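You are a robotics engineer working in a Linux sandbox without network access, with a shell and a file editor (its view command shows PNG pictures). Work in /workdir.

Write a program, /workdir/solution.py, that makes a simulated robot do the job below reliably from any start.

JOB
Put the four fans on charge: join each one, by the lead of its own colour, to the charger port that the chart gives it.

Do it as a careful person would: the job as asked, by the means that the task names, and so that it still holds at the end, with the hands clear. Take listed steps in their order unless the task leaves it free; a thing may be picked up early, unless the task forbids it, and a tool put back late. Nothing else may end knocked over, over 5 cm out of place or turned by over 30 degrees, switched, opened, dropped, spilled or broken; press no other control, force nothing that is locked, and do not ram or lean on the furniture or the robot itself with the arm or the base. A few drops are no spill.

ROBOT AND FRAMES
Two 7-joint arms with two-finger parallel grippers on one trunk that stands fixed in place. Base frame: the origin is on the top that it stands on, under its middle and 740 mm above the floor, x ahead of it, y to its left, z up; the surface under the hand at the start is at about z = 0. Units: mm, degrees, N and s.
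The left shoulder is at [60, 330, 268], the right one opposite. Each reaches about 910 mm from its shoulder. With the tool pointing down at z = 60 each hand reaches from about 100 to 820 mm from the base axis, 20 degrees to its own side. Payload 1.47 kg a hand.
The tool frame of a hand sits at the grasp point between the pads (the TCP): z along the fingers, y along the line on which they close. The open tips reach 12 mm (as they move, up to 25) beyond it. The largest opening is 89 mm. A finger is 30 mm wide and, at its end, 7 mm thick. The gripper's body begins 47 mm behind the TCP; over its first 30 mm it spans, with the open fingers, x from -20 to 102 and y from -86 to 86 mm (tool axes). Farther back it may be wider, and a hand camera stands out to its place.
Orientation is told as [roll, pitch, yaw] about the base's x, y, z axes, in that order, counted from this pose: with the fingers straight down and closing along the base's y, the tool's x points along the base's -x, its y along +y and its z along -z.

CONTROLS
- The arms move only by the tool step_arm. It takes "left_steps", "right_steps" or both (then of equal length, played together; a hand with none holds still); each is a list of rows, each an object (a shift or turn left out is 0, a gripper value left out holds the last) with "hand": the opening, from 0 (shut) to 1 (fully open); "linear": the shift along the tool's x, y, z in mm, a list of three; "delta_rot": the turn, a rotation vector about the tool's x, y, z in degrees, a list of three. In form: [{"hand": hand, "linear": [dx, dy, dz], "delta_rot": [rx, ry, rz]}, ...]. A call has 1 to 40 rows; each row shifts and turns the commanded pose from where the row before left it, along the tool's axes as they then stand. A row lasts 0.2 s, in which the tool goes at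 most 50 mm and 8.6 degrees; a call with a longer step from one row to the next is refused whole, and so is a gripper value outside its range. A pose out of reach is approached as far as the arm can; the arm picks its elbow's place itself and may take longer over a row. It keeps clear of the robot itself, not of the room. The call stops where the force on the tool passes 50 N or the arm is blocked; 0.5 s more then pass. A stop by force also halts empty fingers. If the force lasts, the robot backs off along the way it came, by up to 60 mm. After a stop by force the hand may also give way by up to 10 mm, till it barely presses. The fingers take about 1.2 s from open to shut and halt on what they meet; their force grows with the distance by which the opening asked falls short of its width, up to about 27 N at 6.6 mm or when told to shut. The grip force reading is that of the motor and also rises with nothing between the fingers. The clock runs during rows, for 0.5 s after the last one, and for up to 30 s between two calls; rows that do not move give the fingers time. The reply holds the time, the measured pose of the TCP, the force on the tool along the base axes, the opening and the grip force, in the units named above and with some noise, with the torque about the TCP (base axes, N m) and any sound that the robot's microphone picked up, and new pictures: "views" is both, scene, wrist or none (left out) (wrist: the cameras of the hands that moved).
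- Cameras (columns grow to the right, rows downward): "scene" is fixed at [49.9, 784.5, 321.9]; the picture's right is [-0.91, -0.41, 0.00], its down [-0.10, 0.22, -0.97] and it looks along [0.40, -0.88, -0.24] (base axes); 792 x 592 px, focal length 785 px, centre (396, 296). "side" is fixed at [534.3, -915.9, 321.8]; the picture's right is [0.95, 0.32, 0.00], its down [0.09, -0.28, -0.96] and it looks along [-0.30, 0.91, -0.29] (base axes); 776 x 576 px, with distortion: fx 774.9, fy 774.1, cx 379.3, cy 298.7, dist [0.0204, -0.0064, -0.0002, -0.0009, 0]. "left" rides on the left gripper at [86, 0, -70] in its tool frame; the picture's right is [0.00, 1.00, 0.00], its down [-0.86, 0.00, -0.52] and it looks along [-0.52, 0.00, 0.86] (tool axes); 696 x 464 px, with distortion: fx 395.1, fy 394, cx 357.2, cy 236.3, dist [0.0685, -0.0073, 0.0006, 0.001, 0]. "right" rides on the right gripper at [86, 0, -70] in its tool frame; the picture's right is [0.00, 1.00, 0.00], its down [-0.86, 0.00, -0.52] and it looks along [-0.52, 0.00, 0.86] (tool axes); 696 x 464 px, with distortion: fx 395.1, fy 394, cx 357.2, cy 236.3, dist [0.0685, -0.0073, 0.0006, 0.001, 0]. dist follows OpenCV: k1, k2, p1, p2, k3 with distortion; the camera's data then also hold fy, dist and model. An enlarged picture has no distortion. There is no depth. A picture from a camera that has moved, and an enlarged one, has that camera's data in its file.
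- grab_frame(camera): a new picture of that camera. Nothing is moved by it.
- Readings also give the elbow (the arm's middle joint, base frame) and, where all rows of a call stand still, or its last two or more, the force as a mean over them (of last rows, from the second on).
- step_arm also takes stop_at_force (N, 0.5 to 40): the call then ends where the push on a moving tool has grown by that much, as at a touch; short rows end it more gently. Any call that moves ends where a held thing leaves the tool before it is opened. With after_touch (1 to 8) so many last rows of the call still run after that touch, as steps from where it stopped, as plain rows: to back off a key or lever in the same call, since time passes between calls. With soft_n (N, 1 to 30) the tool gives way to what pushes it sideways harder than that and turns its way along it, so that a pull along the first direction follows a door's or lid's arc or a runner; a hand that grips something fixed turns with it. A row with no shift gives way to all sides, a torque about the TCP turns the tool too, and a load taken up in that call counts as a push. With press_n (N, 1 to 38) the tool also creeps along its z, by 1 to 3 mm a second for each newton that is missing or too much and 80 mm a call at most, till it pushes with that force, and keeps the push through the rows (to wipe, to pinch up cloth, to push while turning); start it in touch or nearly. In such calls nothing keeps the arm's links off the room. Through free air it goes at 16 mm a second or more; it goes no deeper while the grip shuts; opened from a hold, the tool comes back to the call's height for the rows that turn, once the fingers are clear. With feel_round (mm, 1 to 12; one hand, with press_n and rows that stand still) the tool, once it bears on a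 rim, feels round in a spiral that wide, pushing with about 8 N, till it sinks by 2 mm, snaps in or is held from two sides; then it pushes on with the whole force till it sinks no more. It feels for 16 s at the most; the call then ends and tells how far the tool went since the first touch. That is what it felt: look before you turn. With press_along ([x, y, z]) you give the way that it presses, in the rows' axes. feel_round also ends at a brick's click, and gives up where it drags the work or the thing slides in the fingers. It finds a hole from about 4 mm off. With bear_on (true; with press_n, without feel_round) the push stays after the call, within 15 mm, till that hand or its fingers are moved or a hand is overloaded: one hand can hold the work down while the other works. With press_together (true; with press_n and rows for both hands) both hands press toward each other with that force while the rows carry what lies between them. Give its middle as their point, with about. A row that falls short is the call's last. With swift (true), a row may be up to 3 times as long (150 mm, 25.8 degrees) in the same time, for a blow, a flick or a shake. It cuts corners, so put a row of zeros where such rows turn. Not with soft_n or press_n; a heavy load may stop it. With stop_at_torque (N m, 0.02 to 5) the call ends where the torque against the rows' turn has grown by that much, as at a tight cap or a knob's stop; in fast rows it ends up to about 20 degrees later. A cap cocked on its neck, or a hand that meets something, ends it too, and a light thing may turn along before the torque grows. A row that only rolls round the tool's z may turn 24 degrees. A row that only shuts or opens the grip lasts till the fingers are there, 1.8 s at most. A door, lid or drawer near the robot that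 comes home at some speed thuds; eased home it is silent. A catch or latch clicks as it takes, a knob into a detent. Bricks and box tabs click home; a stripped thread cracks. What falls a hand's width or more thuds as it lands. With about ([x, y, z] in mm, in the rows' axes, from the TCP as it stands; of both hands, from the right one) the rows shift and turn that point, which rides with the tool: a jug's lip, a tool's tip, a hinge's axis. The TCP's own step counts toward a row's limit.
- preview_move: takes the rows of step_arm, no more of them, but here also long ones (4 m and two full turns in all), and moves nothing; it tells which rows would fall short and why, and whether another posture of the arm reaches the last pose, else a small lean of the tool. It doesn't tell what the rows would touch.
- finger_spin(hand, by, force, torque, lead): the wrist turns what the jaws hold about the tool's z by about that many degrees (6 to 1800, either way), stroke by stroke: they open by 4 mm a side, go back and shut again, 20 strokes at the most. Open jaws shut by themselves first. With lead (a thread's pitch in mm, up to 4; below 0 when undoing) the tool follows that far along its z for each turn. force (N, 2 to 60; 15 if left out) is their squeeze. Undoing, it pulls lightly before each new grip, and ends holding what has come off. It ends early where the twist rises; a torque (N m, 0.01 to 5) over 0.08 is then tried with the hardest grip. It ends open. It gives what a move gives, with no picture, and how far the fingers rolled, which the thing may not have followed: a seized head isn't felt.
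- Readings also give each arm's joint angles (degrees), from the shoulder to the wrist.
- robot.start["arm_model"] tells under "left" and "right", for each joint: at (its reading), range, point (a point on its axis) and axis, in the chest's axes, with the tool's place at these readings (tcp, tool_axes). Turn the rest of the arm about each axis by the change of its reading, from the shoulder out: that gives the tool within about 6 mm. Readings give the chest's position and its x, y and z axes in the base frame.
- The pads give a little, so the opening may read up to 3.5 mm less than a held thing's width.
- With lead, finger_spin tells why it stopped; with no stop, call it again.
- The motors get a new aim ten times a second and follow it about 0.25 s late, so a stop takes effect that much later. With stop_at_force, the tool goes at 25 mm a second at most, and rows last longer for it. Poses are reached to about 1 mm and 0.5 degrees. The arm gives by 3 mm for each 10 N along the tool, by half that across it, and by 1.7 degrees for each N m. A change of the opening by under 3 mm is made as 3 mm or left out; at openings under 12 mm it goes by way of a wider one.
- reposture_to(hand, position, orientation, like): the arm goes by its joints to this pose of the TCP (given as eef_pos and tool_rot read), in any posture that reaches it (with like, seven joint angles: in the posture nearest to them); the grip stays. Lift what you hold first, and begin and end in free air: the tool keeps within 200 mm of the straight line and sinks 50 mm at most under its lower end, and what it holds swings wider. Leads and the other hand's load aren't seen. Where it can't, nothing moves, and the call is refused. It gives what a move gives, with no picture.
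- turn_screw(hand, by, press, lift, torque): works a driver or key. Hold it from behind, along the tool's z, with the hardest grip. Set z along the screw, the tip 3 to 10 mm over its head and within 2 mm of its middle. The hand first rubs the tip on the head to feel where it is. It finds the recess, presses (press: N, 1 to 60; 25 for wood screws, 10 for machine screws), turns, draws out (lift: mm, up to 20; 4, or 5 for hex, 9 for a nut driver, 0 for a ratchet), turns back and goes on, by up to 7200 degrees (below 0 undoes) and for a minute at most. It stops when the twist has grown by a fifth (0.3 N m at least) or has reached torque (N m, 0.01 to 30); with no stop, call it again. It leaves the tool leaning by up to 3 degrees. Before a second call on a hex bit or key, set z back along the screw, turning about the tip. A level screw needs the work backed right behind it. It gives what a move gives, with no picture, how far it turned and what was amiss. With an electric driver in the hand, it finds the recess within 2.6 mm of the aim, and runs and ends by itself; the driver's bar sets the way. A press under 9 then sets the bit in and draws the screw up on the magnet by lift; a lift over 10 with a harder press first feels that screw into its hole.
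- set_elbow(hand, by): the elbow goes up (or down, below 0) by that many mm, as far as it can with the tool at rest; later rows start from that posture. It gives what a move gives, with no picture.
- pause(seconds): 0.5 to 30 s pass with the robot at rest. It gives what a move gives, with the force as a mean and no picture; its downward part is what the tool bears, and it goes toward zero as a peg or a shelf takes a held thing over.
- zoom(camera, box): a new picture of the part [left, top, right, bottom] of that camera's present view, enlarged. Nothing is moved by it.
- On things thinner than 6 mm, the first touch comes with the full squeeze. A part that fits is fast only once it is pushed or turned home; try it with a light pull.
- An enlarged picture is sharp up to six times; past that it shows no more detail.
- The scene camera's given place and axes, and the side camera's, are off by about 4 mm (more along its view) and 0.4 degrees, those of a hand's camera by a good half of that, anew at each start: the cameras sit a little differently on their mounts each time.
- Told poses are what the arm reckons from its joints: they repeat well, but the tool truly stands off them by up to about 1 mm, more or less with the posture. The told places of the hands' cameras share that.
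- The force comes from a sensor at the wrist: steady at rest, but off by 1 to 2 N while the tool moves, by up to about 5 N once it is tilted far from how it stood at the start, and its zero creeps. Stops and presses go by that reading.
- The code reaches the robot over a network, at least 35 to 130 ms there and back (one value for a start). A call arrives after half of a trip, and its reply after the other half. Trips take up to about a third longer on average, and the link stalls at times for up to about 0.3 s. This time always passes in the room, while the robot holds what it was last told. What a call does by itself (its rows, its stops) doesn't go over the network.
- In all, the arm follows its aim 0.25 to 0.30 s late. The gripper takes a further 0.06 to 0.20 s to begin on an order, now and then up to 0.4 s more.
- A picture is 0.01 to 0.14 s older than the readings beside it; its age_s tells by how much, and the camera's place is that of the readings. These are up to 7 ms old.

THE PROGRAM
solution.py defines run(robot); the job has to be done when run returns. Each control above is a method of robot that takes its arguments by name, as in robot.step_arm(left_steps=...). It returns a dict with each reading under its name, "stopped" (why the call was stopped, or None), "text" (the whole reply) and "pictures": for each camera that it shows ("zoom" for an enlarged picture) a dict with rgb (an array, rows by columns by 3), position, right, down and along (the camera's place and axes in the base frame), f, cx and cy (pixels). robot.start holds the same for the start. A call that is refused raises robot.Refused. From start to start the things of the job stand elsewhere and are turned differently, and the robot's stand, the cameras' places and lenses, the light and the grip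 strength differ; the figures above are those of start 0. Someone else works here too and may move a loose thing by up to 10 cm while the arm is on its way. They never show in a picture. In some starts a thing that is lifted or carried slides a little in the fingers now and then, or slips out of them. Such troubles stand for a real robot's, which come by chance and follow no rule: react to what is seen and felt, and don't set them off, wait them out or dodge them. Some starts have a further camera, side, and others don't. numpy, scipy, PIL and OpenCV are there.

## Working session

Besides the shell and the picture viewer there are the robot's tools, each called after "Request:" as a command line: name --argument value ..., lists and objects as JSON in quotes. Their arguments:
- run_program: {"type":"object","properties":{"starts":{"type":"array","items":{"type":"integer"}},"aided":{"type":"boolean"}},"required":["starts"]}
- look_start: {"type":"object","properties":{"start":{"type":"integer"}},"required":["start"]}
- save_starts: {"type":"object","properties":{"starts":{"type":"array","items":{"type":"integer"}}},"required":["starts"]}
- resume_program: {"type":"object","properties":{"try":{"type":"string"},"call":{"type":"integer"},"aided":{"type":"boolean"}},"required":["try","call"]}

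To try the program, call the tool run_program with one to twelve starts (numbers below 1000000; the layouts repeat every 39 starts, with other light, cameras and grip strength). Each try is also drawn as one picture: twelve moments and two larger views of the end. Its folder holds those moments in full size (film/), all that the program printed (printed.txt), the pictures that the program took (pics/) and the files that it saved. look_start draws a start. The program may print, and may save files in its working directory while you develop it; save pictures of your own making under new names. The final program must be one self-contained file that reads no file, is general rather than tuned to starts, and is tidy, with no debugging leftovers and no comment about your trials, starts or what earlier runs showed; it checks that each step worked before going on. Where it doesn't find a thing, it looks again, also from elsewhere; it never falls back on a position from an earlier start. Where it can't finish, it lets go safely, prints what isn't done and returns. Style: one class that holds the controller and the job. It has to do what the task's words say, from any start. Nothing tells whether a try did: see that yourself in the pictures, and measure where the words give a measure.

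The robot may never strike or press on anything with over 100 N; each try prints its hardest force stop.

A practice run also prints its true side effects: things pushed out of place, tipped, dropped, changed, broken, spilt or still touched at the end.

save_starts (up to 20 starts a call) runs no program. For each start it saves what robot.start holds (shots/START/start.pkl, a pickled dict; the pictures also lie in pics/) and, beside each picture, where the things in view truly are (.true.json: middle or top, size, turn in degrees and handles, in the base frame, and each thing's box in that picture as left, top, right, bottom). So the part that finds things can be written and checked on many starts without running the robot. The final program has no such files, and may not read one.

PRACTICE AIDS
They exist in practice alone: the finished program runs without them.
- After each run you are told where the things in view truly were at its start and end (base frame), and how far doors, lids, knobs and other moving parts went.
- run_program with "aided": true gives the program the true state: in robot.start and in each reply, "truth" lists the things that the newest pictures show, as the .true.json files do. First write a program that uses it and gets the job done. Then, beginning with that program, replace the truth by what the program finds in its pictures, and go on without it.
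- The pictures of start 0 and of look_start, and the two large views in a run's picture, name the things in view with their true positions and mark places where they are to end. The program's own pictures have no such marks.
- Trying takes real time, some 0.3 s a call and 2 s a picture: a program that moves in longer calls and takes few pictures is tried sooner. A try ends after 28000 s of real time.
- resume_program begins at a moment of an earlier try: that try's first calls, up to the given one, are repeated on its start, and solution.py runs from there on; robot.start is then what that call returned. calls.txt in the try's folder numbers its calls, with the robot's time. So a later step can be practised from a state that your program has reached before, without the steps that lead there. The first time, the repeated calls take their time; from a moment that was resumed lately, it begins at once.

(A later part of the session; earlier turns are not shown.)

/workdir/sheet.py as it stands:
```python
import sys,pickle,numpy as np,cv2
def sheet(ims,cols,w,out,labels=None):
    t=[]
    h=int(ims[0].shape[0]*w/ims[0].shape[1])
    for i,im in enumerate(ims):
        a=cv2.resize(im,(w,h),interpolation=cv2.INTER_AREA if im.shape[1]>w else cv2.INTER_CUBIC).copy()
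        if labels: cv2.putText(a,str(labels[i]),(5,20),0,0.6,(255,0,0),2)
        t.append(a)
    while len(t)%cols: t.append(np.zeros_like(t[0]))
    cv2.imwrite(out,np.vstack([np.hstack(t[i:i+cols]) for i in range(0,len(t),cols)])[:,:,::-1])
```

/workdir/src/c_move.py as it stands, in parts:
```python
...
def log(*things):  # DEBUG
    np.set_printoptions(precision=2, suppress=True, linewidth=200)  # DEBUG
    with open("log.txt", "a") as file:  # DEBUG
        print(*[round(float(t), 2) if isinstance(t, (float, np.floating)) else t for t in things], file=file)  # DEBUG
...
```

View /workdir/runs/009_start0/film.png

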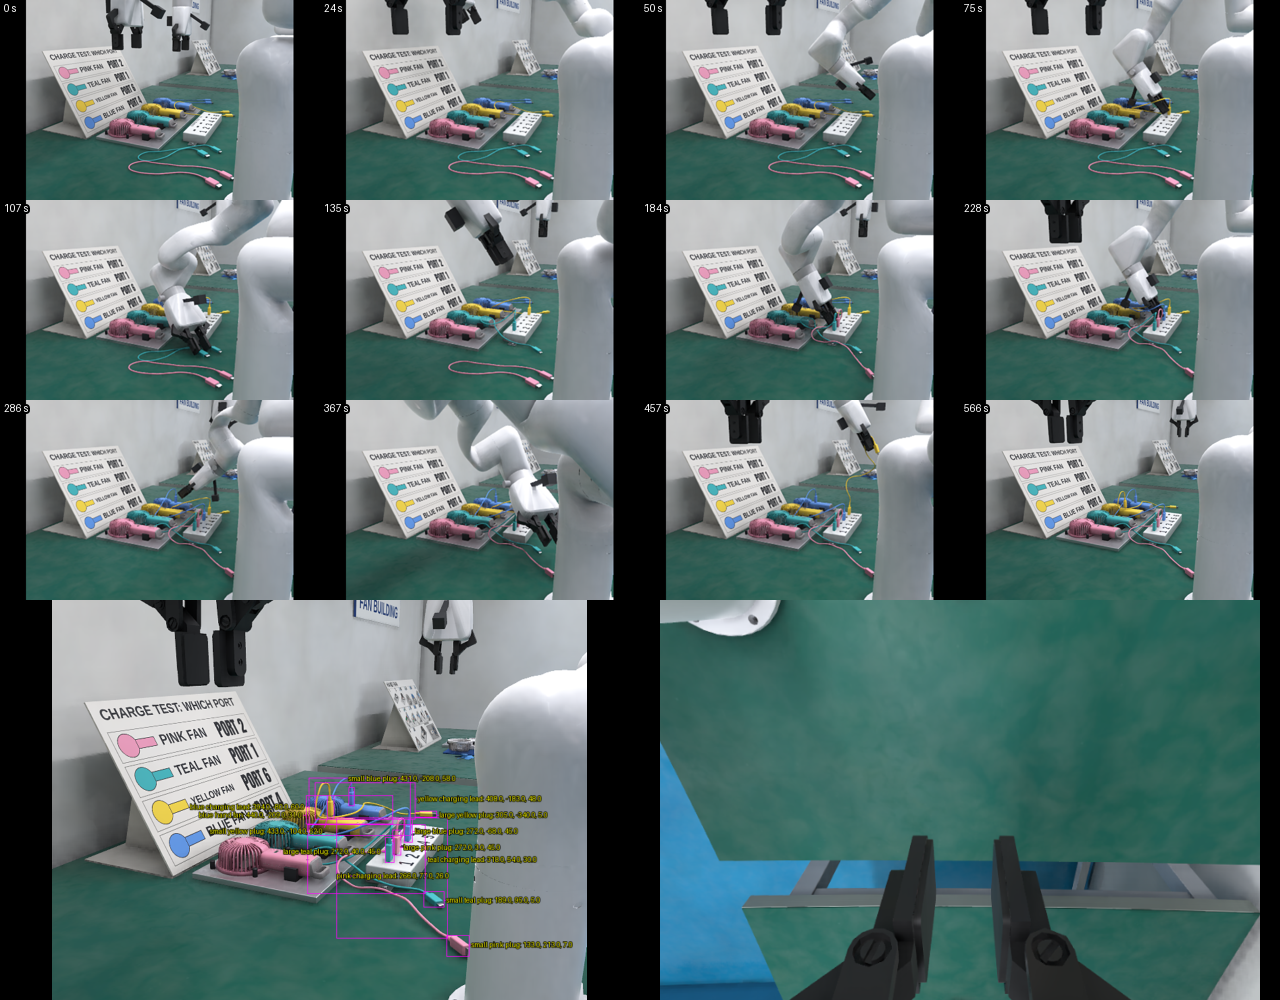

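```bash
cd /workdir && cat sh.py; ls runs/009_start0/pics | grep -v json | tr '\n' ' '; sed -n 245,285p runs/009_start0/calls.txt | cut -c1-200
```

```text
import sys,glob,os,cv2
from sheet import sheet
# usage: sh.py run cols width pattern...
run=glob.glob(f'runs/{sys.argv[1]}*')[0]
cols,w=int(sys.argv[2]),int(sys.argv[3])
fs=[]
for p in sys.argv[4:]: fs+=sorted(glob.glob(f'{run}/{p}' if '/' in p or p.endswith('.png') else f'{run}/pics/{p}*.png'))
sheet([cv2.imread(f)[:,:,::-1] for f in fs],cols,w,'v/o.png',[os.path.basename(f)[:-4] for f in fs])
print(len(fs))
000_left.png 000_right.png 000_scene.png 000_side.png 004_left.png 008_right.png 014_left.png 022_right.png 026_right.png 031_right.png 038_zoom.png 045_zoom.png 047_zoom.png 053_zoom.png 056_zoom.png 057_zoom.png 066_right.png 071_left.png 078_zoom.png 085_zoom.png 087_zoom.png 092_zoom.png 094_zoom.png 095_zoom.png 105_left.png 110_left.png 117_zoom.png 123_zoom.png 126_zoom.png 131_zoom.png 133_zoom.png 134_zoom.png 144_left.png 150_right.png 155_zoom.png 162_zoom.png 164_zoom.png 169_zoom.png 171_zoom.png 172_zoom.png 181_right.png 185_right.png 193_zoom.png 200_zoom.png 202_zoom.png 207_zoom.png 209_zoom.png 210_zoom.png 215_left.png 224_left.png 228_left.png 231_left.png 235_left.png 239_left.png 245_zoom.png 248_left.png 251_left.png 255_left.png 259_left.png 265_zoom.png 270_right.png 276_zoom.png 282_zoom.png 284_zoom.png 290_zoom.png 292_zoom.png 293_zoom.png 298_right.png 307_right.png 310_right.png 313_right.png 317_right.png 321_right.png 325_right.png 329_right.png 335_zoom.png 341_zoom.png 343_zoom.png 348_zoom.png 350_zoom.png 351_zoom.png 356_right.png 364_right.png 370_left.png 373_left.png 245 396.9 s zoom
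246 401.4 s reposture_to
247 402.8 s reposture_to
248 404.0 s step_arm
249 404.0 s zoom
250 405.5 s step_arm
251 405.6 s zoom
252 405.7 s zoom
253 408.1 s step_arm
254 409.1 s step_arm
255 413.3 s step_arm
256 413.4 s grab_frame
257 414.4 s step_arm
258 415.2 s step_arm
259 432.6 s step_arm
260 433.4 s step_arm
261 435.4 s step_arm
262 436.4 s step_arm
263 437.8 s step_arm
264 437.8 s grab_frame
265 442.5 s reposture_to
266 443.5 s pause
267 443.6 s grab_frame
268 450.0 s reposture_to
269 451.0 s pause
270 451.1 s grab_frame
271 456.8 s reposture_to
272 457.9 s pause
273 457.9 s grab_frame
274 464.2 s reposture_to
275 465.3 s reposture_to
276 466.3 s pause
277 466.4 s grab_frame
278 471.0 s reposture_to
279 472.4 s reposture_to
280 473.5 s pause
281 473.5 s grab_frame
282 478.1 s reposture_to
283 479.7 s reposture_to
284 480.8 s pause
285 480.8 s grab_frame
```

```bash
cd /workdir && grep -v "^      pic\|^      at\|   held\|   over\|   up\|   shut\|   expect\|   touch\|stopped in row .* the force on the tool changed" runs/009_start2/log.txt | cut -c1-200
```

```text
mount left [-1.12 -2.78  0.  ] [-0.02  0.08  0.39] [1.03 1.   1.  ]
mount right [-0.23  1.04  0.94] [-0.05 -0.04 -0.06] [1.02 1.   1.02]
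survey 450 90 [272.09 140.97  30.  ] {'pink': array([432.18, 209.72,  42.2 ]), 'teal': array([430.  , 103.54,  42.2 ]), 'yellow': array([431.57,  -2.63,  42.2 ]), 'blue': array([ 431.26, -108.78,   42
chart namespace(foot=array([561.64,  73.62,   0.  ]), heading=np.float64(-0.013091215739505781), ports={'blue': 4, 'yellow': 6, 'teal': 1, 'pink': 2}, misfit=np.float64(9.0))
== ('yellow', 'large') 17 22.1 5.33
   seen blue small [ 342.79 -283.7     4.51] 174.34 [0.59 1.  ]
   seen blue large [ 347.69 -235.8     4.5 ] 174.11 [1.   0.64]
   seen yellow small [ 138.6  -176.17    4.52] -143.49 [0.56 0.89]
   seen yellow large [ 110.31 -136.88    4.52] -144.38 [1.   0.59]
   seen blue large [ 351.08 -237.3     4.5 ] 174.2 [0.84 0.4 ]
   options 24
   plan right 40.0 1.67 [ 152.  -63.  -95.  137.  -28.   91. -121.] [132. -36. -51. 156. -73.  74. -52.]
   close large True [ 111.11 -135.82    4.53] -144.2 [1.   0.54 0.58 0.48]
   tight [-0.03 -0.1  -0.03] [-0.   -0.03 -0.07] 0.73
   tight [ 0.89  0.33 -0.04] [-0.   -0.04 -0.1 ] 0.72
   slot [271.17 -40.73  30.  ] -0.16 0.75
   slot [271.81 -40.31  30.  ] 0.02 0.66
   socket -1.0 [270.61 -40.51  30.57]
   tight [-0.1   0.14  0.02] [0.01 0.02 0.5 ] 0.66
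   pushed [ 1.33  0.56 -0.57] [ 0.16 -0.12 -0.  ] [ 2.5 -0.4  3.2] True
   eased [ 1.33  0.36 -0.57] [2.5 0.6 2.4]
== ('teal', 'large') 53 75.3 16.55
   seen pink small [156.23 366.55   4.52] -155.44 [0.53 0.84]
   seen pink large [137.87 411.17   4.53] -155.95 [0.77 0.55]
   seen pink small [157.51 368.44   4.52] -157.4 [0.56 0.68]
   seen pink large [139.42 413.07   4.53] -157.89 [0.7  0.59]
   seen teal small [162.18 223.29   4.49] -145.1 [0.57 1.  ]
   seen teal large [134.65 262.89   4.48] -145.22 [0.99 0.58]
   seen yellow small [ 138.68 -172.95    4.51] -144.8 [0.37 0.91]
   options 18
   plan left 35.0 1.32 [ 87.  66. -94. 156.  47. 117. 145.] [ 84.  -2. -57. 132.  14.  81.  22.]
   refused left [ 87.  66. -94. 156.  47. 117. 145.] it found no way there; nothing moved
   refused left [ 87.  66. -94. 156.  47. 117. 145.] it found no way there; nothing moved
   plan left 35.0 1.41 [ 85.  87. -92. 154.  49. 132. 132.] [ 84.  -2. -57. 132.  14.  81.  22.]
   refused left [ 85.  87. -92. 154.  49. 132. 132.] it found no way there; nothing moved
   refused left [ 85.  87. -92. 154.  49. 132. 132.] it found no way there; nothing moved
   plan left 30.0 1.43 [ 82.  69. -89. 153.  46. 121. 141.] [ 68.  -7. -39. 135.  11.  77.  25.]
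   refused left [ 82.  69. -89. 153.  46. 121. 141.] it found no way there; nothing moved
   refused left [ 82.  69. -89. 153.  46. 121. 141.] it found no way there; nothing moved
   plan left 30.0 1.45 [  65.  -69.  -95.  158.  -30.   91. -115.] [ 68.  -7. -39. 135.  11.  77.  25.]
   refused left [  65.  -69.  -95.  158.  -30.   91. -115.] it found no way there; nothing moved
   refused left [  65.  -69.  -95.  158.  -30.   91. -115.] it found no way there; nothing moved
   plan left 30.0 1.45 [  65.  -74.  -96.  157.  -32.   93. -112.] [ 68.  -7. -39. 135.  11.  77.  25.]
   refused left [  65.  -74.  -96.  157.  -32.   93. -112.] it found no way there; nothing moved
   refused left [  65.  -74.  -96.  157.  -32.   93. -112.] it found no way there; nothing moved
   plan left 35.0 1.47 [ 61. -96. -95. 158. -42. 105. -97.] [ 52.  -1. -25. 132.  15.  82.  21.]
   refused left [ 61. -96. -95. 158. -42. 105. -97.] it found no way there; nothing moved
   refused left [ 61. -96. -95. 158. -42. 105. -97.] it found no way there; nothing moved
   plan left 30.0 1.48 [  64.  -79.  -97.  157.  -34.   96. -108.] [ 68.  -7. -39. 135.  11.  77.  25.]
   refused left [  64.  -79.  -97.  157.  -34.   96. -108.] it found no way there; nothing moved
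   refused left [  64.  -79.  -97.  157.  -34.   96. -108.] it found no way there; nothing moved
   plan left 35.0 1.5 [ 61. -92. -94. 158. -41. 103. -99.] [ 52.  -1. -25. 132.  15.  82.  21.]
   refused left [ 61. -92. -94. 158. -41. 103. -99.] it found no way there; nothing moved
   refused left [ 61. -92. -94. 158. -41. 103. -99.] it found no way there; nothing moved
   plan left 30.0 1.54 [ 81.  90. -88. 150.  48. 135. 128.] [ 68.  -7. -39. 135.  11.  77.  25.]
   refused left [ 81.  90. -88. 150.  48. 135. 128.] it found no way there; nothing moved
   refused left [ 81.  90. -88. 150.  48. 135. 128.] it found no way there; nothing moved
   plan left 30.0 1.55 [  66.  -56.  -93.  159.  -22.   85. -125.] [ 68.  -7. -39. 135.  11.  77.  25.]
   refused left [  66.  -56.  -93.  159.  -22.   85. -125.] it found no way there; nothing moved
   refused left [  66.  -56.  -93.  159.  -22.   85. -125.] it found no way there; nothing moved
   plan left 40.0 1.61 [ 88.  94. -96. 156.  50. 135. 130.] [ 67.   4. -42. 128.  18.  87.  17.]
   refused left [ 88.  90. -95. 155.  50. 133. 123.] it found no way there; nothing moved
   refused left [ 88.  94. -96. 156.  50. 135. 130.] it found no way there; nothing moved
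   plan left 35.0 1.63 [  62.  -77.  -92.  160.  -35.   94. -109.] [ 52.  -1. -25. 132.  15.  82.  21.]
   refused left [  62.  -77.  -92.  160.  -35.   94. -109.] it found no way there; nothing moved
   refused left [  62.  -77.  -92.  160.  -35.   94. -109.] it found no way there; nothing moved
   plan left 35.0 1.64 [  62.  -75.  -92.  160.  -34.   93. -110.] [ 52.  -1. -25. 132.  15.  82.  21.]
   refused left [  62.  -75.  -92.  160.  -34.   93. -110.] it found no way there; nothing moved
   refused left [  62.  -75.  -92.  160.  -34.   93. -110.] it found no way there; nothing moved
   plan left 40.0 1.73 [ 92.  70. -99. 159.  48. 118. 146.] [ 67.   4. -42. 128.  18.  87.  17.]
   refused left [ 92.  70. -99. 159.  48. 118. 146.] it found no way there; nothing moved
   refused left [ 92.  70. -99. 159.  48. 118. 146.] it found no way there; nothing moved
   plan left 40.0 1.8 [  94.   65. -100.  159.   47.  114.  149.] [ 67.   4. -42. 128.  18.  87.  17.]
   refused left [  94.   65. -100.  159.   47.  114.  149.] it found no way there; nothing moved
   refused left [  94.   65. -100.  159.   47.  114.  149.] it found no way there; nothing moved
   plan left 40.0 1.89 [  95.   58. -102.  160.   45.  109.  153.] [ 67.   4. -42. 128.  18.  87.  17.]
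   refused left [  95.   58. -102.  160.   45.  109.  153.] it found no way there; nothing moved
   refused left [  95.   58. -102.  160.   45.  109.  153.] it found no way there; nothing moved
   plan left 40.0 2.01 [ 59. -95. -91. 161. -43. 104. -97.] [ 67.   4. -42. 128.  18.  87.  17.]
   refused left [ 59. -95. -91. 161. -43. 104. -97.] it found no way there; nothing moved
   refused left [ 59. -95. -91. 161. -43. 104. -97.] it found no way there; nothing moved
   plan left 40.0 2.03 [ 59. -99. -92. 160. -44. 107. -94.] [ 67.   4. -42. 128.  18.  87.  17.]
   refused left [ 59. -99. -92. 160. -44. 107. -94.] it found no way there; nothing moved
   refused left [ 59. -99. -92. 160. -44. 107. -94.] it found no way there; nothing moved
SETBACK ('teal', 'large') no hand can take it where it lies
== ('teal', 'large') 156 256.3 39.05
   seen pink small [156.69 366.82   4.52] -156.97 [0.57 0.71]
   seen pink large [138.15 411.56   4.53] -156.95 [0.77 0.62]
   seen teal small [165.35 224.67   4.5 ] -144.88 [0.27 0.66]
   seen teal large [134.24 262.01   4.5 ] -145.71 [0.91 0.65]
   options 18
   plan left 35.0 1.24 [ 89.  55. -96. 157.  44. 109. 152.] [ 67.  -2. -40. 132.  15.  82.  21.]
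   refused left [ 89.  55. -96. 157.  44. 109. 152.] it found no way there; nothing moved
   refused left [ 89.  55. -96. 157.  44. 109. 152.] it found no way there; nothing moved
   plan left 30.0 1.36 [ 82.  52. -90. 155.  42. 109. 152.] [ 71.  -7. -41. 135.  10.  77.  26.]
   refused left [ 82.  52. -90. 155.  42. 109. 152.] it found no way there; nothing moved
   refused left [ 82.  52. -90. 155.  42. 109. 152.] it found no way there; nothing moved
   plan left 30.0 1.38 [ 82.  58. -89. 154.  44. 113. 148.] [ 71.  -7. -41. 135.  10.  77.  26.]
   refused left [ 82.  58. -89. 154.  44. 113. 148.] it found no way there; nothing moved
   refused left [ 82.  58. -89. 154.  44. 113. 148.] it found no way there; nothing moved
   plan left 30.0 1.46 [  65.  -74.  -96.  157.  -32.   93. -112.] [ 65.  -7. -36. 135.  11.  77.  25.]
   refused left [  65.  -74.  -96.  157.  -32.   93. -112.] it found no way there; nothing moved
   refused left [  65.  -74.  -96.  157.  -32.   93. -112.] it found no way there; nothing moved
   plan left 30.0 1.46 [  65.  -74.  -96.  157.  -32.   94. -112.] [ 65.  -7. -36. 135.  11.  77.  25.]
   refused left [  65.  -74.  -96.  157.  -32.   94. -112.] it found no way there; nothing moved
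   refused left [  65.  -74.  -96.  157.  -32.   94. -112.] it found no way there; nothing moved
   plan left 35.0 1.46 [ 62. -92. -94. 158. -41. 103. -99.] [ 67.  -2. -40. 132.  15.  82.  21.]
   refused left [ 62. -92. -94. 158. -41. 103. -99.] it found no way there; nothing moved
   refused left [ 62. -92. -94. 158. -41. 103. -99.] it found no way there; nothing moved
   plan left 30.0 1.46 [  65.  -75.  -96.  157.  -32.   94. -111.] [ 65.  -7. -36. 135.  11.  77.  25.]
   refused left [  65.  -75.  -96.  157.  -32.   94. -111.] it found no way there; nothing moved
   refused left [  65.  -75.  -96.  157.  -32.   94. -111.] it found no way there; nothing moved
   plan left 30.0 1.47 [  65.  -68.  -95.  158.  -29.   90. -116.] [ 65.  -7. -36. 135.  11.  77.  25.]
   refused left [  65.  -68.  -95.  158.  -29.   90. -116.] it found no way there; nothing moved
   refused left [  65.  -68.  -95.  158.  -29.   90. -116.] it found no way there; nothing moved
   plan left 35.0 1.6 [  62.  -75.  -92.  160.  -33.   93. -111.] [ 67.  -2. -40. 132.  15.  82.  21.]
   refused left [  62.  -75.  -92.  160.  -33.   93. -111.] it found no way there; nothing moved
   refused left [  62.  -75.  -92.  160.  -33.   93. -111.] it found no way there; nothing moved
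   plan left 35.0 1.64 [  62.  -70.  -91.  160.  -31.   91. -114.] [ 67.  -2. -40. 132.  15.  82.  21.]
   refused left [  62.  -70.  -91.  160.  -31.   91. -114.] it found no way there; nothing moved
   refused left [  62.  -70.  -91.  160.  -31.   91. -114.] it found no way there; nothing moved
   plan left 35.0 1.65 [  62.  -69.  -90.  161.  -30.   90. -115.] [ 67.  -2. -40. 132.  15.  82.  21.]
   refused left [  62.  -69.  -90.  161.  -30.   90. -115.] it found no way there; nothing moved
   refused left [  62.  -69.  -90.  161.  -30.   90. -115.] it found no way there; nothing moved
   plan left 35.0 1.73 [  61.  -57.  -87.  161.  -24.   85. -123.] [ 67.  -2. -40. 132.  15.  82.  21.]
   refused left [  61.  -57.  -87.  161.  -24.   85. -123.] it found no way there; nothing moved
   refused left [  61.  -57.  -87.  161.  -24.   85. -123.] it found no way there; nothing moved
   plan left 40.0 1.92 [  96.   57. -102.  160.   45.  108.  154.] [ 71.   5. -46. 128.  18.  87.  17.]
   refused left [  96.   57. -102.  160.   45.  108.  154.] it found no way there; nothing moved
   refused left [  96.   57. -102.  160.   45.  108.  154.] it found no way there; nothing moved
   plan left 40.0 1.99 [ 60. -98. -92. 160. -44. 107. -94.] [ 63.   4. -38. 128.  18.  87.  17.]
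   refused left [ 60. -98. -92. 160. -44. 107. -94.] it found no way there; nothing moved
   refused left [ 60. -98. -92. 160. -44. 107. -94.] it found no way there; nothing moved
   plan left 40.0 2.0 [  98.   52. -104.  161.   43.  105.  157.] [ 71.   5. -46. 128.  18.  87.  17.]
   refused left [  98.   52. -104.  161.   43.  105.  157.] it found no way there; nothing moved
   refused left [  98.   52. -104.  161.   43.  105.  157.] it found no way there; nothing moved
   plan left 40.0 2.0 [ 60. -97. -91. 161. -43. 105. -96.] [ 63.   4. -38. 128.  18.  87.  17.]
   refused left [ 60. -97. -91. 161. -43. 105. -96.] it found no way there; nothing moved
   refused left [ 60. -97. -91. 161. -43. 105. -96.] it found no way there; nothing moved
   plan left 40.0 2.06 [  60.  -89.  -90.  161.  -41.  101. -100.] [ 63.   4. -38. 128.  18.  87.  17.]
   refused left [  60.  -89.  -90.  161.  -41.  101. -100.] it found no way there; nothing moved
   refused left [  60.  -89.  -90.  161.  -41.  101. -100.] it found no way there; nothing moved
   plan left 40.0 2.1 [  60. -100.  -92.  160.  -44.  107.  -94.] [ 63.   4. -38. 128.  18.  87.  17.]
   refused left [  60. -100.  -92.  160.  -44.  107.  -94.] it found no way there; nothing moved
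   refused left [  60. -100.  -92.  160.  -44.  107.  -94.] it found no way there; nothing moved
SETBACK ('teal', 'large') no hand can take it where it lies
== ('pink', 'large') 252 414.0 56.37
   seen pink small [139.33 408.15   4.5 ] -157.45 [0.58 0.58]
   seen teal small [161.54 221.47   4.48] -144.89 [0.5  0.88]
   seen teal large [133.96 260.95   4.49] -145.33 [0.83 0.5 ]
   seen pink small [156.76 366.53   4.52] -155.38 [0.52 0.84]
   seen pink large [138.37 411.06   4.53] -156.18 [0.82 0.55]
   options 18
   plan left 35.0 1.0 [ 59.  41. -86. 148.  20.  90. 143.] [ 67.   2. -36. 128.  19.  82.  23.]
SETBACK ('pink', 'large') it had been moved
== ('pink', 'large') 264 440.2 66.63
   seen teal small [161.41 222.12   4.49] -144.45 [0.53 0.93]
   seen teal large [133.8  261.45   4.49] -144.9 [0.83 0.59]
   seen pink small [156.67 367.24   4.52] -154.08 [0.53 0.7 ]
   seen pink large [138.42 412.22   4.53] -155.93 [0.78 0.6 ]
   seen teal small [163.2  224.47   4.5 ] -144.63 [0.29 0.79]
   options 18
   plan left 35.0 0.98 [ 57.  28. -86. 148.  12.  86. 154.] [ 68.   2. -37. 128.  19.  82.  23.]
SETBACK ('pink', 'large') it had been moved
== ('blue', 'large') 275 459.4 74.05
   seen blue small [ 342.7  -283.96    4.5 ] 174.01 [0.59 1.  ]
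   seen blue large [ 347.66 -236.14    4.5 ] 174.08 [1.   0.59]
   options 24
   plan right 35.0 1.19 [ 62.  58. -69. 104.  40. 116. 156.] [ 64.  18. -22. 109.  29.  84.  31.]
   close large True [ 349.34 -235.75    4.52] 174.18 [1.   0.44 0.58 0.47]
   tight [0.4  0.35 0.01] [-0.01  0.01 -0.51] 0.77
   tight [ 0.31  0.35 -0.01] [-0.03 -0.02 -0.46] 0.75
   slot [271.6   32.98  30.  ] -0.1 0.84
   slot [271.09  34.58  30.  ] -5.11 0.16
   socket 1.0 [272.12  33.78  30.57]
   tight [ 0.17  1.14 -0.04] [ 0.   -0.04 -0.11] 0.69
   pushed [ 0.79 -0.13  7.29] [ 0.04 -0.46 -0.19] [-0.8  0.2  0. ] False
      # 309 step_arm ['heard: snap'] stopped in row 5 (right hand): it sank and bears again, or is held from two sides; the commanded pose is now the measured one
   felt [ 1.19  1.87 -3.11] [-0.3 -0.4 -0.8] True ['the right tool went since the first touch: [1.1, 1.6, -11.0]', 'heard: snap', 'stopped in row 5 (right hand): it sank and bears again, or is held fr
   eased [ 1.19  1.87 -3.11] [-0.5  0.1 -1.3]
== ('blue', 'small') 314 534.0 81.98
   seen yellow small [ 137.62 -176.31    4.51] -143.86 [0.57 1.  ]
   seen blue small [ 347.95 -269.47    4.5 ] -79.58 [0.56 1.  ]
   options 24
   plan right 40.0 1.46 [ 82.   4. -36. 145. -39.  71. 151.] [ 38.  34. -20.  84.  20. 104.  11.]
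   close small True [ 349.7  -267.96    4.52] -79.32 [0.53 0.56 1.   0.59]
   tight [ 0.39 -0.04 -0.02] [ 0.01 -0.03  0.46] 0.78
   tight [ 0.37 -0.09 -0.03] [ 0.01 -0.03  0.37] 0.74
      # 332 reposture_to ['heard: thud'] stopped (right hand): the held thing left the tool; the commanded pose is now the measured one
   slot [ 431.64 -107.9    42.2 ] -0.04 0.88
   slot [ 431.22 -108.05   42.2 ] 0.18 0.81
   socket 1.0 [ 431.98 -107.96   42.56]
   tight [0.81 0.1  0.  ] [0.   0.   0.07] 0.2
   pushed [-0.54  0.05 -4.36] [-0.43 -0.1   0.09] [-3.2 -1.8  8.3] False
   felt [-3.34 -5.95 -3.96] [11.4 -2.1  4.9] False ['the right tool went since the first touch: [-2.8, -6.0, 0.3]']
   eased [-3.24 -5.85 -3.96] [11.3 -1.   5.8]
SETBACK ('blue', 'small') it did not snap in
== ('blue', 'small') 351 601.9 89.89
   seen yellow small [ 137.75 -176.18    4.51] -143.84 [0.54 1.  ]
   seen blue small [ 360.49 -233.24    4.5 ] -79.43 [0.56 1.  ]
   options 12
   plan right 45.0 2.13 [ 78.   6. -32. 140. -35.  68. 148.] [102. -41. -59. 158. -98.  57. -72.]
   close small True [ 362.34 -232.24    4.55] -80.03 [0.54 0.59 0.97 0.59]
   tight [-0.43 -0.11 -0.01] [ 0.   -0.01  0.37] 0.74
   tight [-0.59  0.21  0.  ] [ 0.   -0.    0.36] 0.69
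   slot [ 429.77 -109.54   42.2 ] 0.15 0.93
   slot [ 429.82 -109.51   42.2 ] 0.35 0.82
   socket -1.0 [ 429.74 -109.52   42.23]
   tight [ 0.32 -0.09  0.  ] [-0.   -0.01 -0.55] 0.57
   pushed [-0.05  0.77  2.96] [ 0.09 -0.6   0.08] [1.8 0.5 2.8] False
   felt [-2.15  0.27  0.26] [-2.2  8.   5.5] False ['the right tool went since the first touch: [-2.2, -0.7, -4.5]']
   eased [-2.05  0.27  0.46] [-2.3  8.6  5.6]
SETBACK ('blue', 'small') it did not snap in
== ('pink', 'small') 384 665.8 95.99
   seen pink large [139.22 411.75   4.52] -157.0 [0.6  0.59]
   seen teal small [162.25 222.92   4.49] -144.9 [0.46 0.84]
   seen pink small [157.53 368.07   4.52] -155.45 [0.5  0.79]
   seen pink large [139.21 412.74   4.53] -156.57 [0.87 0.55]
   seen teal small [162.36 223.92   4.5 ] -144.91 [0.32 0.86]
   options 24
   plan left 35.0 1.31 [ 67.  70. -88. 145.  37. 108. 128.] [ 48.  27. -43.  99.  19.  97.  -2.]
SETBACK ('pink', 'small') it had been moved
== ('pink', 'small') 398 693.2 106.77
   seen teal small [161.26 221.99   4.49] -144.76 [0.46 0.84]
   seen teal large [137.83 264.24   4.51] -144.27 [0.5  0.39]
   seen pink small [156.72 367.43   4.52] -154.55 [0.55 0.72]
   seen pink large [138.61 412.26   4.53] -155.74 [0.75 0.59]
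   options 24
   plan left 35.0 1.24 [ 66.  41. -87. 148.  26.  94. 148.] [ 47.  26. -40.  99.  19.  97.  -1.]
SETBACK ('pink', 'small') it had been moved
== ('yellow', 'small') 409 712.4 114.79
   seen yellow small [ 137.   -175.11    4.51] -143.22 [0.59 1.  ]
   options 36
   plan right 35.0 1.51 [124.  44. -78. 135.  33. 102. 155.] [ 50.  40. -29.  75.  31. 103.  19.]
   close small True [ 139.   -174.81    4.5 ] -143.66 [0.53 0.48 1.   0.65]
   tight [-0.08 -0.02 -0.03] [ 0.01 -0.04  0.77] 0.71
   tight [-0.08  0.1  -0.03] [-0.01 -0.03 -0.52] 0.67
SETBACK ('yellow', 'small') its socket could not be reached
== ('yellow', 'small') 427 745.2 124.12
      # 439 reposture_to ['heard: pop'] None
   seen yellow large [ 339.62 -299.15    4.5 ] -115.09 [1.   0.59]
   seen blue small [ 443.46 -171.14    4.51] 29.95 [0.59 0.98]
   refused right [ 60. -21. -51. 116.  -0. 110. 123.] it found no way there; nothing moved
   refused right [ 54. -39. -45. 122. -14. 107. 117.] it found no way there; nothing moved
   refused right [ 62. -15. -54. 113.   4. 112. 125.] it found no way there; nothing moved
   seen pink small [157.21 368.03   4.52] -155.11 [0.56 0.7 ]
   seen pink large [139.06 412.48   4.53] -155.72 [0.6 0.6]
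   seen teal small [163.22 224.68   4.5 ] -144.65 [0.31 0.81]
   seen pink large [138.51 411.56   4.53] -157.15 [0.69 0.59]
   seen teal small [161.34 222.04   4.49] -145.11 [0.58 1.  ]
   seen teal large [133.85 261.61   4.47] -144.97 [0.95 0.57]
   seen blue small [ 442.18 -174.89    4.52] 29.11 [0.62 1.  ]
SETBACK ('yellow', 'small') it was not found
== ('teal', 'small') 473 836.4 162.66
   seen pink large [138.44 411.85   4.53] -156.65 [0.67 0.61]
   seen teal small [161.65 222.58   4.5 ] -145.69 [0.56 0.99]
   seen teal large [134.22 262.02   4.48] -145.01 [0.97 0.62]
   options 24
   plan left 35.0 1.3 [  75.  -71.  -93.  158.  -30.   83. -108.] [106. -40. -61. 151. -83.  57. -80.]
   close small True [161.45 221.25   4.47] -145.12 [0.53 0.48 1.   0.65]
   tight [-0.36  0.35 -0.03] [ 0.01 -0.03  0.42] 0.63
   tight [-0.53  0.76 -0.03] [ 0.01 -0.03  0.49] 0.65
   slot [432.49 103.14  42.2 ] -0.01 0.9
   slot [432.56 103.08  42.2 ] -0.08 0.88
   socket -1.0 [432.43 103.11  42.27]
   tight [-0.85  0.01 -0.02] [ 0.   -0.03 -0.76] 0.43
   pushed [-0.66 -0.76 -0.69] [-0.24 -0.67  0.14] [-0.7  0.4  1.4] True
   eased [-0.16 -0.26 -0.39] [ 0.6 -0.7  0.8]
```

```bash
cd /workdir && python sh.py 009_start0 4 400 245_zoom 284_zoom 290_zoom 292_zoom 293_zoom 298_right 307_right 310_right 348_zoom 350_zoom 351_zoom 356_right 364_right 207_zoom 209_zoom 210_zoom
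```

```text
16
```

View /workdir/v/o.png

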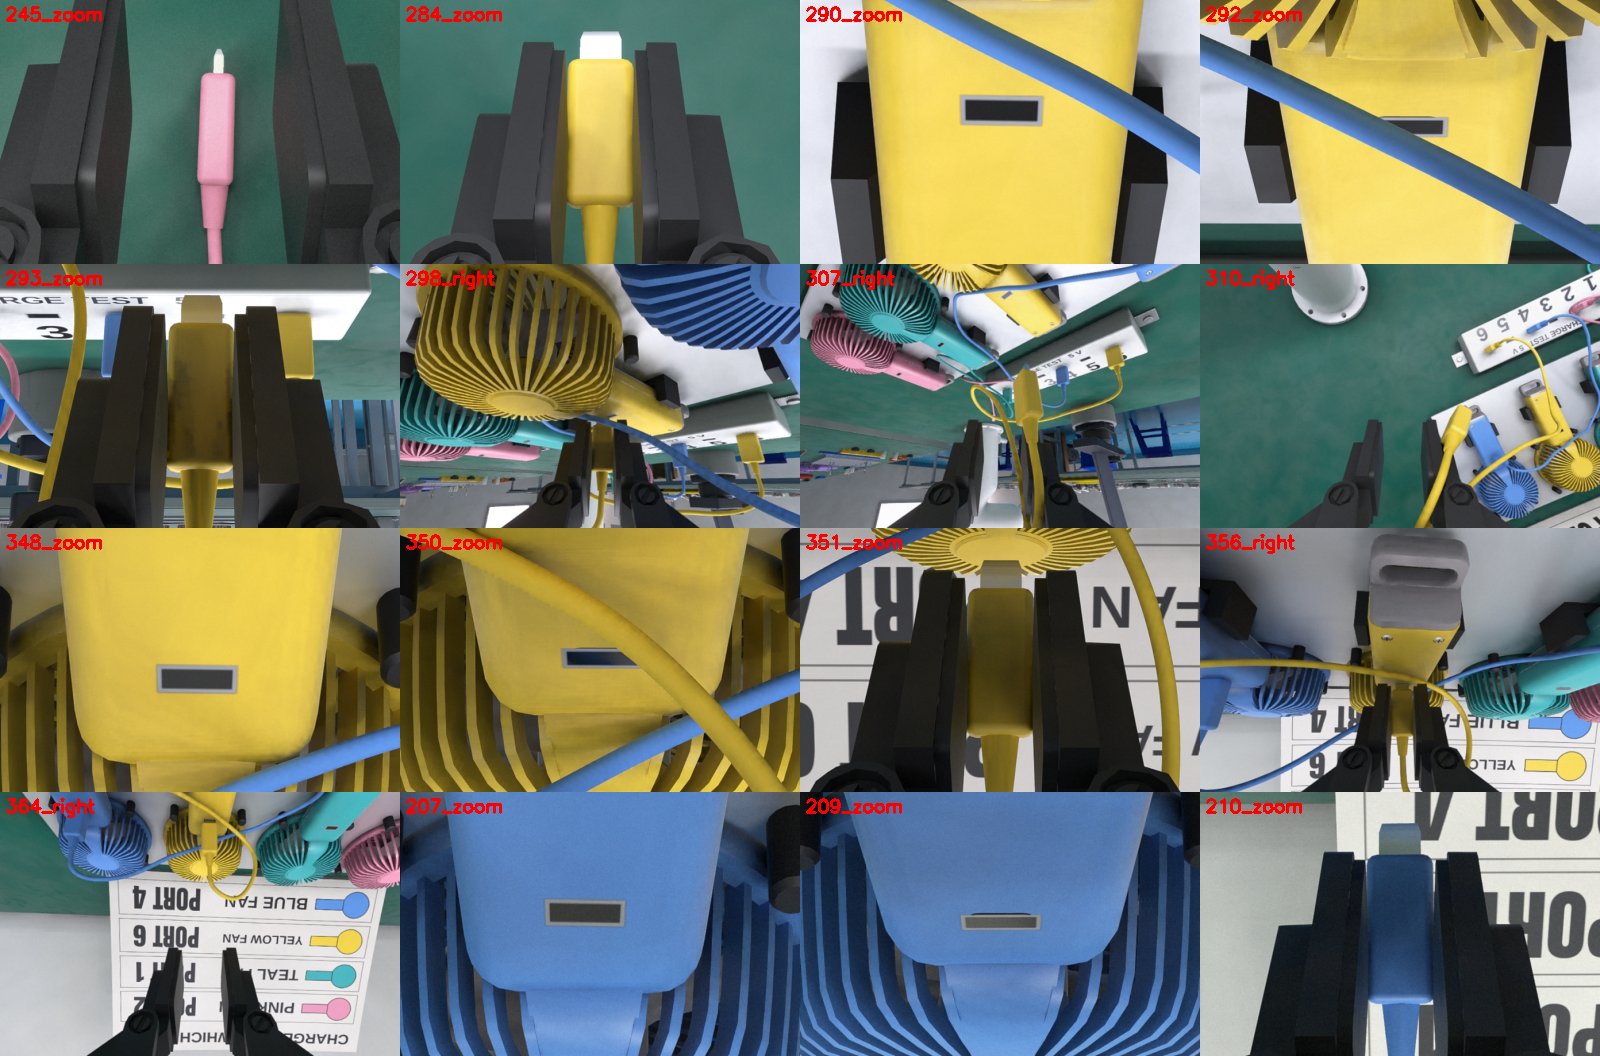

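```bash
cd /workdir && cat > lg.sh <<'E'
#!/bin/sh
# usage: lg.sh run_start [extra-grep-v]
grep -v "^      pic\|^      at\|   held\|   over\|   up\|   shut\|   expect\|   touch\|^mount\|^survey\|^chart\|   seen\|   options\|stopped in row .* the force on the tool changed${2:+\|$2}" runs/$1/log.txt | cut -c1-170 | uniq
E
chmod +x lg.sh; ./lg.sh 009_start6 "   tight" | head -90; echo ----------; ./lg.sh 009_start16 "   tight" | head -70
```

```text
== ('yellow', 'large') 16 21.3 5.66
   plan right 35.0 1.24 [ 93.  57. -89. 144.  45. 112. 152.] [ 72.  10. -35. 121.  25.  83.  26.]
   close large True [ 177.08 -236.88    4.5 ] 161.73 [1.   0.48 0.57 0.65]
   slot [271.76 -38.38  30.  ] -0.23 0.83
   slot [271.24 -38.43  30.  ] -4.27 0.33
   socket 1.0 [272.2  -38.42  30.5 ]
   pushed [0.81 0.46 6.71] [-0.08 -0.56 -0.03] [-0.2 -1.   3.3] False
   felt [-0.09  0.56  3.61] [ 5.4 -1.7  5.8] False ['the right tool went since the first touch: [-1.0, 0.1, -2.6]']
   eased [-0.49  0.56  3.81] [ 5.9 -1.8  5.6]
SETBACK ('yellow', 'large') it did not snap in
== ('yellow', 'large') 54 95.2 14.71
SETBACK ('yellow', 'large') no hand can take it where it lies
== ('teal', 'large') 57 100.7 17.38
   plan left 35.0 0.89 [ 66.  29. -66. 134.  14.  91. 157.] [ 63.  -2. -35. 132.  15.  82.  21.]
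   close large True [239.97 341.24   4.46] 175.77 [1.   0.41 0.58 0.3 ]
   slot [272.42 138.2   30.  ] -0.33 0.86
   slot [272.65 138.38  30.  ] -0.37 0.74
   socket 1.0 [272.27 138.29  29.81]
   pushed [-0.18 -0.14 -0.36] [ 0.14 -0.41 -0.02] [-0.9  0.2  1.3] True
   eased [-0.38  0.06 -0.16] [-1.1  0.6  0.6]
== ('pink', 'large') 89 156.1 26.08
   plan left 35.0 0.97 [ 24.  32. -68. 134.  12.  90. 152.] [ 65.   2. -34. 128.  18.  82.  23.]
SETBACK ('pink', 'large') it had been moved
== ('pink', 'large') 106 188.3 38.51
   plan left 35.0 0.96 [ 26.  30. -69. 135.  10.  88. 152.] [ 67.   2. -35. 128.  18.  82.  23.]
SETBACK ('pink', 'large') it had been moved
== ('blue', 'large') 120 209.8 45.31
SETBACK ('blue', 'large') it was not found
== ('blue', 'large') 167 299.1 84.81
SETBACK ('blue', 'large') it was not found
== ('blue', 'small') 210 382.4 117.12
   plan right 35.0 1.59 [ 126.  -80.  -86.  155.  -54.  131. -146.] [110. -52. -65. 153. -89.  66. -83.]
   close small True [ 195.4  -363.1     4.52] -104.65 [0.53 0.59 1.   0.65]
SETBACK ('blue', 'small') something lay under the fingers
== ('blue', 'small') 223 408.9 124.33
   plan right 35.0 1.58 [ 123.  -58.  -83.  157.  -51.  115. -159.] [102. -41. -60. 153. -84.  54. -84.]
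   close small True [ 195.42 -363.14    4.51] -104.6 [0.53 0.44 1.   0.4 ]
SETBACK ('blue', 'small') something lay under the fingers
== ('pink', 'small') 236 425.7 128.66
   plan left 35.0 1.15 [ 36.  32. -72. 136.  16.  91. 155.] [ 44.  25. -36. 100.  17.  96.   1.]
SETBACK ('pink', 'small') it had been moved
== ('pink', 'small') 255 463.0 143.68
   plan left 35.0 1.15 [ 33.  30. -70. 135.  16.  91. 156.] [ 42.  24. -34. 100.  16.  96.   1.]
SETBACK ('pink', 'small') it had been moved
== ('yellow', 'small') 264 476.8 148.05
   plan right 35.0 1.48 [116.  35. -89. 150.  19.  89. 150.] [ 52.  40. -31.  75.  32. 103.  18.]
   close small True [ 158.72 -304.54    4.48] -151.61 [0.53 0.48 1.   0.65]
   slot [431.65  -1.41  42.2 ] -0.02 0.93
   slot [431.05  -1.45  42.2 ] 0.05 0.89
   socket 1.0 [432.15  -1.43  42.78]
      # 293 step_arm ['heard: snap'] None
   pushed [ 1.5   0.94 -0.19] [ 0.01 -0.8  -0.22] [-5.  -2.6 17.3] True
   eased [ 1.4   0.84 -0.09] [-2.5 -0.6  8.9]
== ('teal', 'small') 298 531.3 157.39
   plan left 45.0 2.41 [135.  48. -93. 150.  20.  78. 126.] [105. -37. -58. 155. -94.  59. -68.]
   close small True [237.05 294.79   4.48] 115.46 [0.55 0.56 1.   0.59]
   refused left [128.   9. -71. 141. -34.  76.  32.] it found no way there; nothing moved
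   refused left [129.   8. -72. 141. -34.  76.  32.] it found no way there; nothing moved
SETBACK ('teal', 'small') its socket could not be reached
== ('teal', 'small') 319 561.9 164.3
SETBACK ('teal', 'small') it was not found
----------
      # 11 reposture_to [] stopped (left hand): the arm was blocked (hand on something outside); the commanded pose is now the measured one
      # 12 reposture_to [] stopped (left hand): the arm was blocked (hand on something outside); the commanded pose is now the measured one
      # 13 reposture_to [] stopped (left hand): the arm was blocked (hand on something outside); the commanded pose is now the measured one
      # 17 reposture_to [] stopped (left hand): the arm was blocked; the commanded pose is now the measured one
      # 18 reposture_to [] stopped (left hand): the arm was blocked; the commanded pose is now the measured one
      # 19 reposture_to [] stopped (left hand): the arm was blocked; the commanded pose is now the measured one
      # 23 reposture_to [] stopped (right hand): the force on the tool passed its limit at 50 N (the readings are from after the stop); the commanded pose is now the meas
      # 24 reposture_to [] stopped (right hand): the arm was blocked (hand on something outside); the commanded pose is now the measured one
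      # 25 reposture_to [] stopped (right hand): the arm was blocked (hand on something outside); the commanded pose is now the measured one
      # 29 reposture_to [] stopped (right hand): the arm was blocked; the commanded pose is now the measured one
      # 30 reposture_to [] stopped (right hand): the arm was blocked (hand on something outside); the commanded pose is now the measured one
      # 31 reposture_to [] stopped (right hand): the arm was blocked; the commanded pose is now the measured one
== ('yellow', 'large') 45 71.6 8.66
   plan right 40.0 2.19 [ -6. -86.  81. 155.  62. 137. 156.] [ 52. -23. -13. 154.  21.  80.  32.]
   close large True [ -49.18 -190.47    4.51] -144.58 [1.   0.21 0.57 0.23]
   slot [ 121.98 -138.46   30.  ] 0.13 0.84
   slot [ 121.55 -138.76   30.  ] 0.31 0.8
   socket 1.0 [ 122.38 -138.62   30.39]
   pushed [-0.01  0.39 -0.23] [-0.33 -0.26 -0.09] [-0.8 -0.3  1.5] True
   eased [-0.01  0.39 -0.23] [-1.3  0.   1.1]
== ('teal', 'large') 80 126.7 17.58
   plan left 35.0 1.17 [123.  29. -87. 149.  14.  87. 154.] [ 93. -15. -38. 144.  22.  69.  46.]
   close large True [159.15 291.98   4.51] 141.8 [1.   0.44 0.58 0.47]
   refused left [112.   6. -73. 142.  15.  90. 110.] it found no way there; nothing moved
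   refused left [113.   6. -73. 142.  15.  90. 111.] it found no way there; nothing moved
   refused left [110.   7. -71. 142.  15.  91. 110.] it found no way there; nothing moved
SETBACK ('teal', 'large') its socket could not be reached
== ('teal', 'large') 99 160.6 26.0
SETBACK ('teal', 'large') it was not found
== ('pink', 'large') 132 222.7 55.11
   plan left 35.0 1.0 [ 86.  16. -78. 147.  -8.  80. 156.] [ 89.  -7. -31. 138.  28.  70.  44.]
      # 137 step_arm ['heard: thud'] None
SETBACK ('pink', 'large') it had been moved
== ('pink', 'large') 141 239.2 59.46
   plan left 35.0 1.02 [ 93.  36. -83. 147.   7.  80. 140.] [ 93.  -7. -35. 138.  27.  69.  44.]
SETBACK ('pink', 'large') it had been moved
== ('blue', 'large') 150 256.1 68.24
   plan right 35.0 1.01 [ 42.  31. -67. 133.  17.  93. 158.] [ 79. -18. -27. 148.  21.  70.  44.]
SETBACK ('blue', 'large') it had been moved
== ('blue', 'large') 161 278.5 72.38
   plan right 35.0 1.02 [ 44.  33. -69. 133.  18.  93. 156.] [ 84. -19. -32. 149.  19.  70.  45.]
SETBACK ('blue', 'large') it had been moved
== ('blue', 'small') 171 292.9 77.05
   plan right 35.0 0.93 [ 38.  35. -70. 133.  14.  91. 151.] [ 60.  -7. -41. 133.   6.  85.  16.]
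   close small False [ 228.47 -488.08    6.5 ] -28.49 [0.35 0.57 0.39 0.63]
SETBACK ('blue', 'small') it had been moved
== ('blue', 'small') 180 305.6 81.61
   plan right 35.0 0.92 [ 32.  28. -63. 133.  10.  90. 157.] [ 58.  -6. -39. 133.   7.  85.  16.]
   close small False [ 224.94 -487.87    6.49] -28.31 [0.36 0.5  0.26 0.68]
SETBACK ('blue', 'small') it had been moved
== ('pink', 'small') 189 318.9 86.36
   plan left 35.0 1.06 [103.  19. -86. 150.   1.  82. 157.] [ 72.   2. -42. 126.  18.  84.  22.]
SETBACK ('pink', 'small') it had been moved
== ('pink', 'small') 200 339.7 92.24
   plan left 35.0 1.06 [104.  32. -86. 149.  10.  83. 146.] [ 79.   3. -50. 126.  18.  84.  22.]
SETBACK ('pink', 'small') it had been moved
== ('yellow', 'small') 209 354.2 98.55
SETBACK ('yellow', 'small') no hand can take it where it lies
== ('yellow', 'small') 214 364.9 104.5
SETBACK ('yellow', 'small') no hand can take it where it lies
== ('teal', 'small') 217 372.5 109.67
   plan left 35.0 1.34 [  91.  -64. -105.  115.  -23.   96. -124.] [101. -18. -26. 149. -55.  54. -66.]
   close large False [341.32 367.29   8.5 ] -127.4 [0.34 0.66 0.43 0.63]
SETBACK ('teal', 'small') it had been moved
== ('teal', 'small') 226 394.8 115.46
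   plan left 35.0 1.28 [  83.  -61. -103.  124.  -20.   89. -121.] [100. -18. -25. 149. -55.  54. -66.]
SETBACK ('teal', 'small') it had been moved
```

```bash
cd /workdir && ls runs/009_start2/pics | grep zoom.png | tr '\n' ' '; echo; ls runs/009_start6/pics | grep zoom.png | tr '\n' ' '; echo; ls runs/009_start16/pics | grep zoom.png | tr '\n' ' '
```

```text
037_zoom.png 045_zoom.png 047_zoom.png 052_zoom.png 054_zoom.png 055_zoom.png 378_zoom.png 390_zoom.png 403_zoom.png 409_zoom.png 411_zoom.png 415_zoom.png 417_zoom.png 418_zoom.png 441_zoom.png 447_zoom.png 449_zoom.png 455_zoom.png 457_zoom.png 458_zoom.png 478_zoom.png 484_zoom.png 486_zoom.png 490_zoom.png 492_zoom.png 493_zoom.png 520_zoom.png 532_zoom.png 542_zoom.png 549_zoom.png 551_zoom.png 610_zoom.png 616_zoom.png 618_zoom.png 624_zoom.png 626_zoom.png 627_zoom.png 
032_zoom.png 039_zoom.png 041_zoom.png 047_zoom.png 050_zoom.png 051_zoom.png 081_zoom.png 088_zoom.png 090_zoom.png 095_zoom.png 097_zoom.png 098_zoom.png 128_zoom.png 144_zoom.png 254_zoom.png 267_zoom.png 292_zoom.png 302_zoom.png 314_zoom.png 320_zoom.png 322_zoom.png 326_zoom.png 328_zoom.png 329_zoom.png 351_zoom.png 358_zoom.png 360_zoom.png 
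073_zoom.png 080_zoom.png 082_zoom.png 087_zoom.png 089_zoom.png 090_zoom.png 114_zoom.png 121_zoom.png 123_zoom.png 174_zoom.png 184_zoom.png 196_zoom.png 207_zoom.png 217_zoom.png 226_zoom.png 239_zoom.png 248_zoom.png 267_zoom.png 278_zoom.png 
```

```bash
cd /workdir && cat > ms.py <<'E'
import sys,glob,os,cv2
from sheet import sheet
# usage: ms.py cols width run:pattern ...
cols,w=int(sys.argv[1]),int(sys.argv[2])
fs=[];names=[]
for a in sys.argv[3:]:
    run,ps=a.split(':')
    for p in ps.split(','):
        for f in sorted(glob.glob(f'runs/{run}/{p}' if '/' in p else f'runs/{run}/pics/{p}*.png')):
            fs.append(f);names.append(run.split('_')[1][5:]+' '+os.path.basename(f)[:-4])
sheet([cv2.imread(f)[:,:,::-1] for f in fs],cols,w,'v/o.png',names)
print(len(fs))
E
python ms.py 4 400 009_start2:378,520,417,627 009_start6:050,128,254,292 009_start16:174,196,217,267; grep "^      at" runs/009_start16/log.txt | head -24 | cut -c1-150
```

```text
12
      at 1 left 2.0 [393. 306. 313.] [  74.  -27.  -53.  115.  -21.  100. -149.] 2.0 [ 0.  -0.6  0.6]
      at 2 left 3.3 [366. 400. 346.] [  93.  -48.  -68.  100.  -28.  127. -148.] 0.0 [ 0.5  0.1 -0.3]
      at 5 right 6.4 [ 367. -400.  346.] [  91.  -45.  -69.  100.  -27.  126. -151.] 0.0 [-0.5 -0.1 -0.5]
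      at 8 right 9.8 [ 300. -440.  330.] [  50.  -67.  -38.  132.  -36.  106. -158.] 1.0 [-0.1  0.1  0. ]
      at 9 left 11.5 [404. 303. 356.] [  78.   -7.  -62.   98.  -13.  112. -151.] 3.0 [ 0.3 -0.3  0. ]
      at 10 left 13.0 [449. 186. 368.] [  47.   27.  -41.   64.   10.  130. -154.] 5.0 [ 0.1 -0.6  0.2]
      at 11 left 14.3 [487.  89. 378.] [  32.   41.  -27.   35.   30.  136. -157.] 12.0 [ 0.3 -0.3  0.6]
      at 12 left 15.3 [487.  89. 378.] [  29.   40.  -19.   35.   26.  135. -155.] 11.0 [ 0.2 -0.2 -0.2]
      at 13 left 16.2 [487.  89. 378.] [  29.   40.  -18.   35.   25.  135. -155.] 11.0 [ 0.  -0.1 -0.2]
      at 14 left 18.8 [357. 333. 346.] [  26.  -17.  -24.  112.   -2.  107. -113.] 0.0 [ 0.3 -0.4  0.4]
      at 15 left 20.2 [300. 440. 330.] [ 16. -49. -25. 135. -18.  91. -92.] 0.0 [-0.1  0.1  0. ]
      at 16 left 22.2 [412. 230. 359.] [  23.    9.  -11.   85.    5.  121. -128.] 1.0 [ 0.3  0.3 -0.4]
      at 17 left 23.9 [487.  89. 378.] [  24.   39.   -5.   36.   18.  133. -152.] 12.0 [ 1.8 -0.8 -0.1]
      at 18 left 25.6 [487.  89. 378.] [  24.   39.   -4.   36.   17.  133. -151.] 17.0 [ 0.3 -0.3 -0.5]
      at 19 left 26.8 [487.  89. 378.] [  28.   40.  -14.   36.   23.  134. -154.] 10.0 [ 0.1 -0.2 -0.3]
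      at 20 left 29.2 [348. 348. 345.] [  17.  -22.  -15.  116.   -5.  103. -110.] 0.0 [ 0.3 -0.1  0.1]
      at 21 left 30.6 [300. 440. 330.] [ 10. -47. -22. 135. -16.  90. -95.] 0.0 [ 0.1  0.  -0.1]
      at 22 right 32.6 [ 379. -294.  350.] [  43.   -7.  -28.  103.  -10.  112. -156.] 1.0 [-0.3 -0.2  0.2]
      at 23 right 34.7 [488. -94. 377.] [  26.   39.  -12.   36.   21.  134. -154.] 6.0 [-0.4  0.1 -0.3]
      at 24 right 35.6 [488. -94. 377.] [  28.   40.  -17.   36.   24.  134. -155.] 8.0 [-0.4  0.  -0.1]
      at 25 right 36.6 [488. -94. 377.] [  31.   41.  -24.   35.   28.  135. -157.] 14.0 [-0.4  0.  -0.1]
      at 26 right 39.1 [ 357. -334.  347.] [  21.  -18.  -17.  113.   -4.  105. -112.] 3.0 [ 0.   0.  -0.5]
      at 27 right 41.4 [ 300. -440.  330.] [ 14. -48. -24. 135. -18.  91. -93.] 1.0 [0.5 0.1 0. ]
      at 28 right 44.1 [ 419. -221.  359.] [  22.   12.   -8.   82.    5.  123. -130.] 1.0 [-0.4  0.1 -0.1]
```

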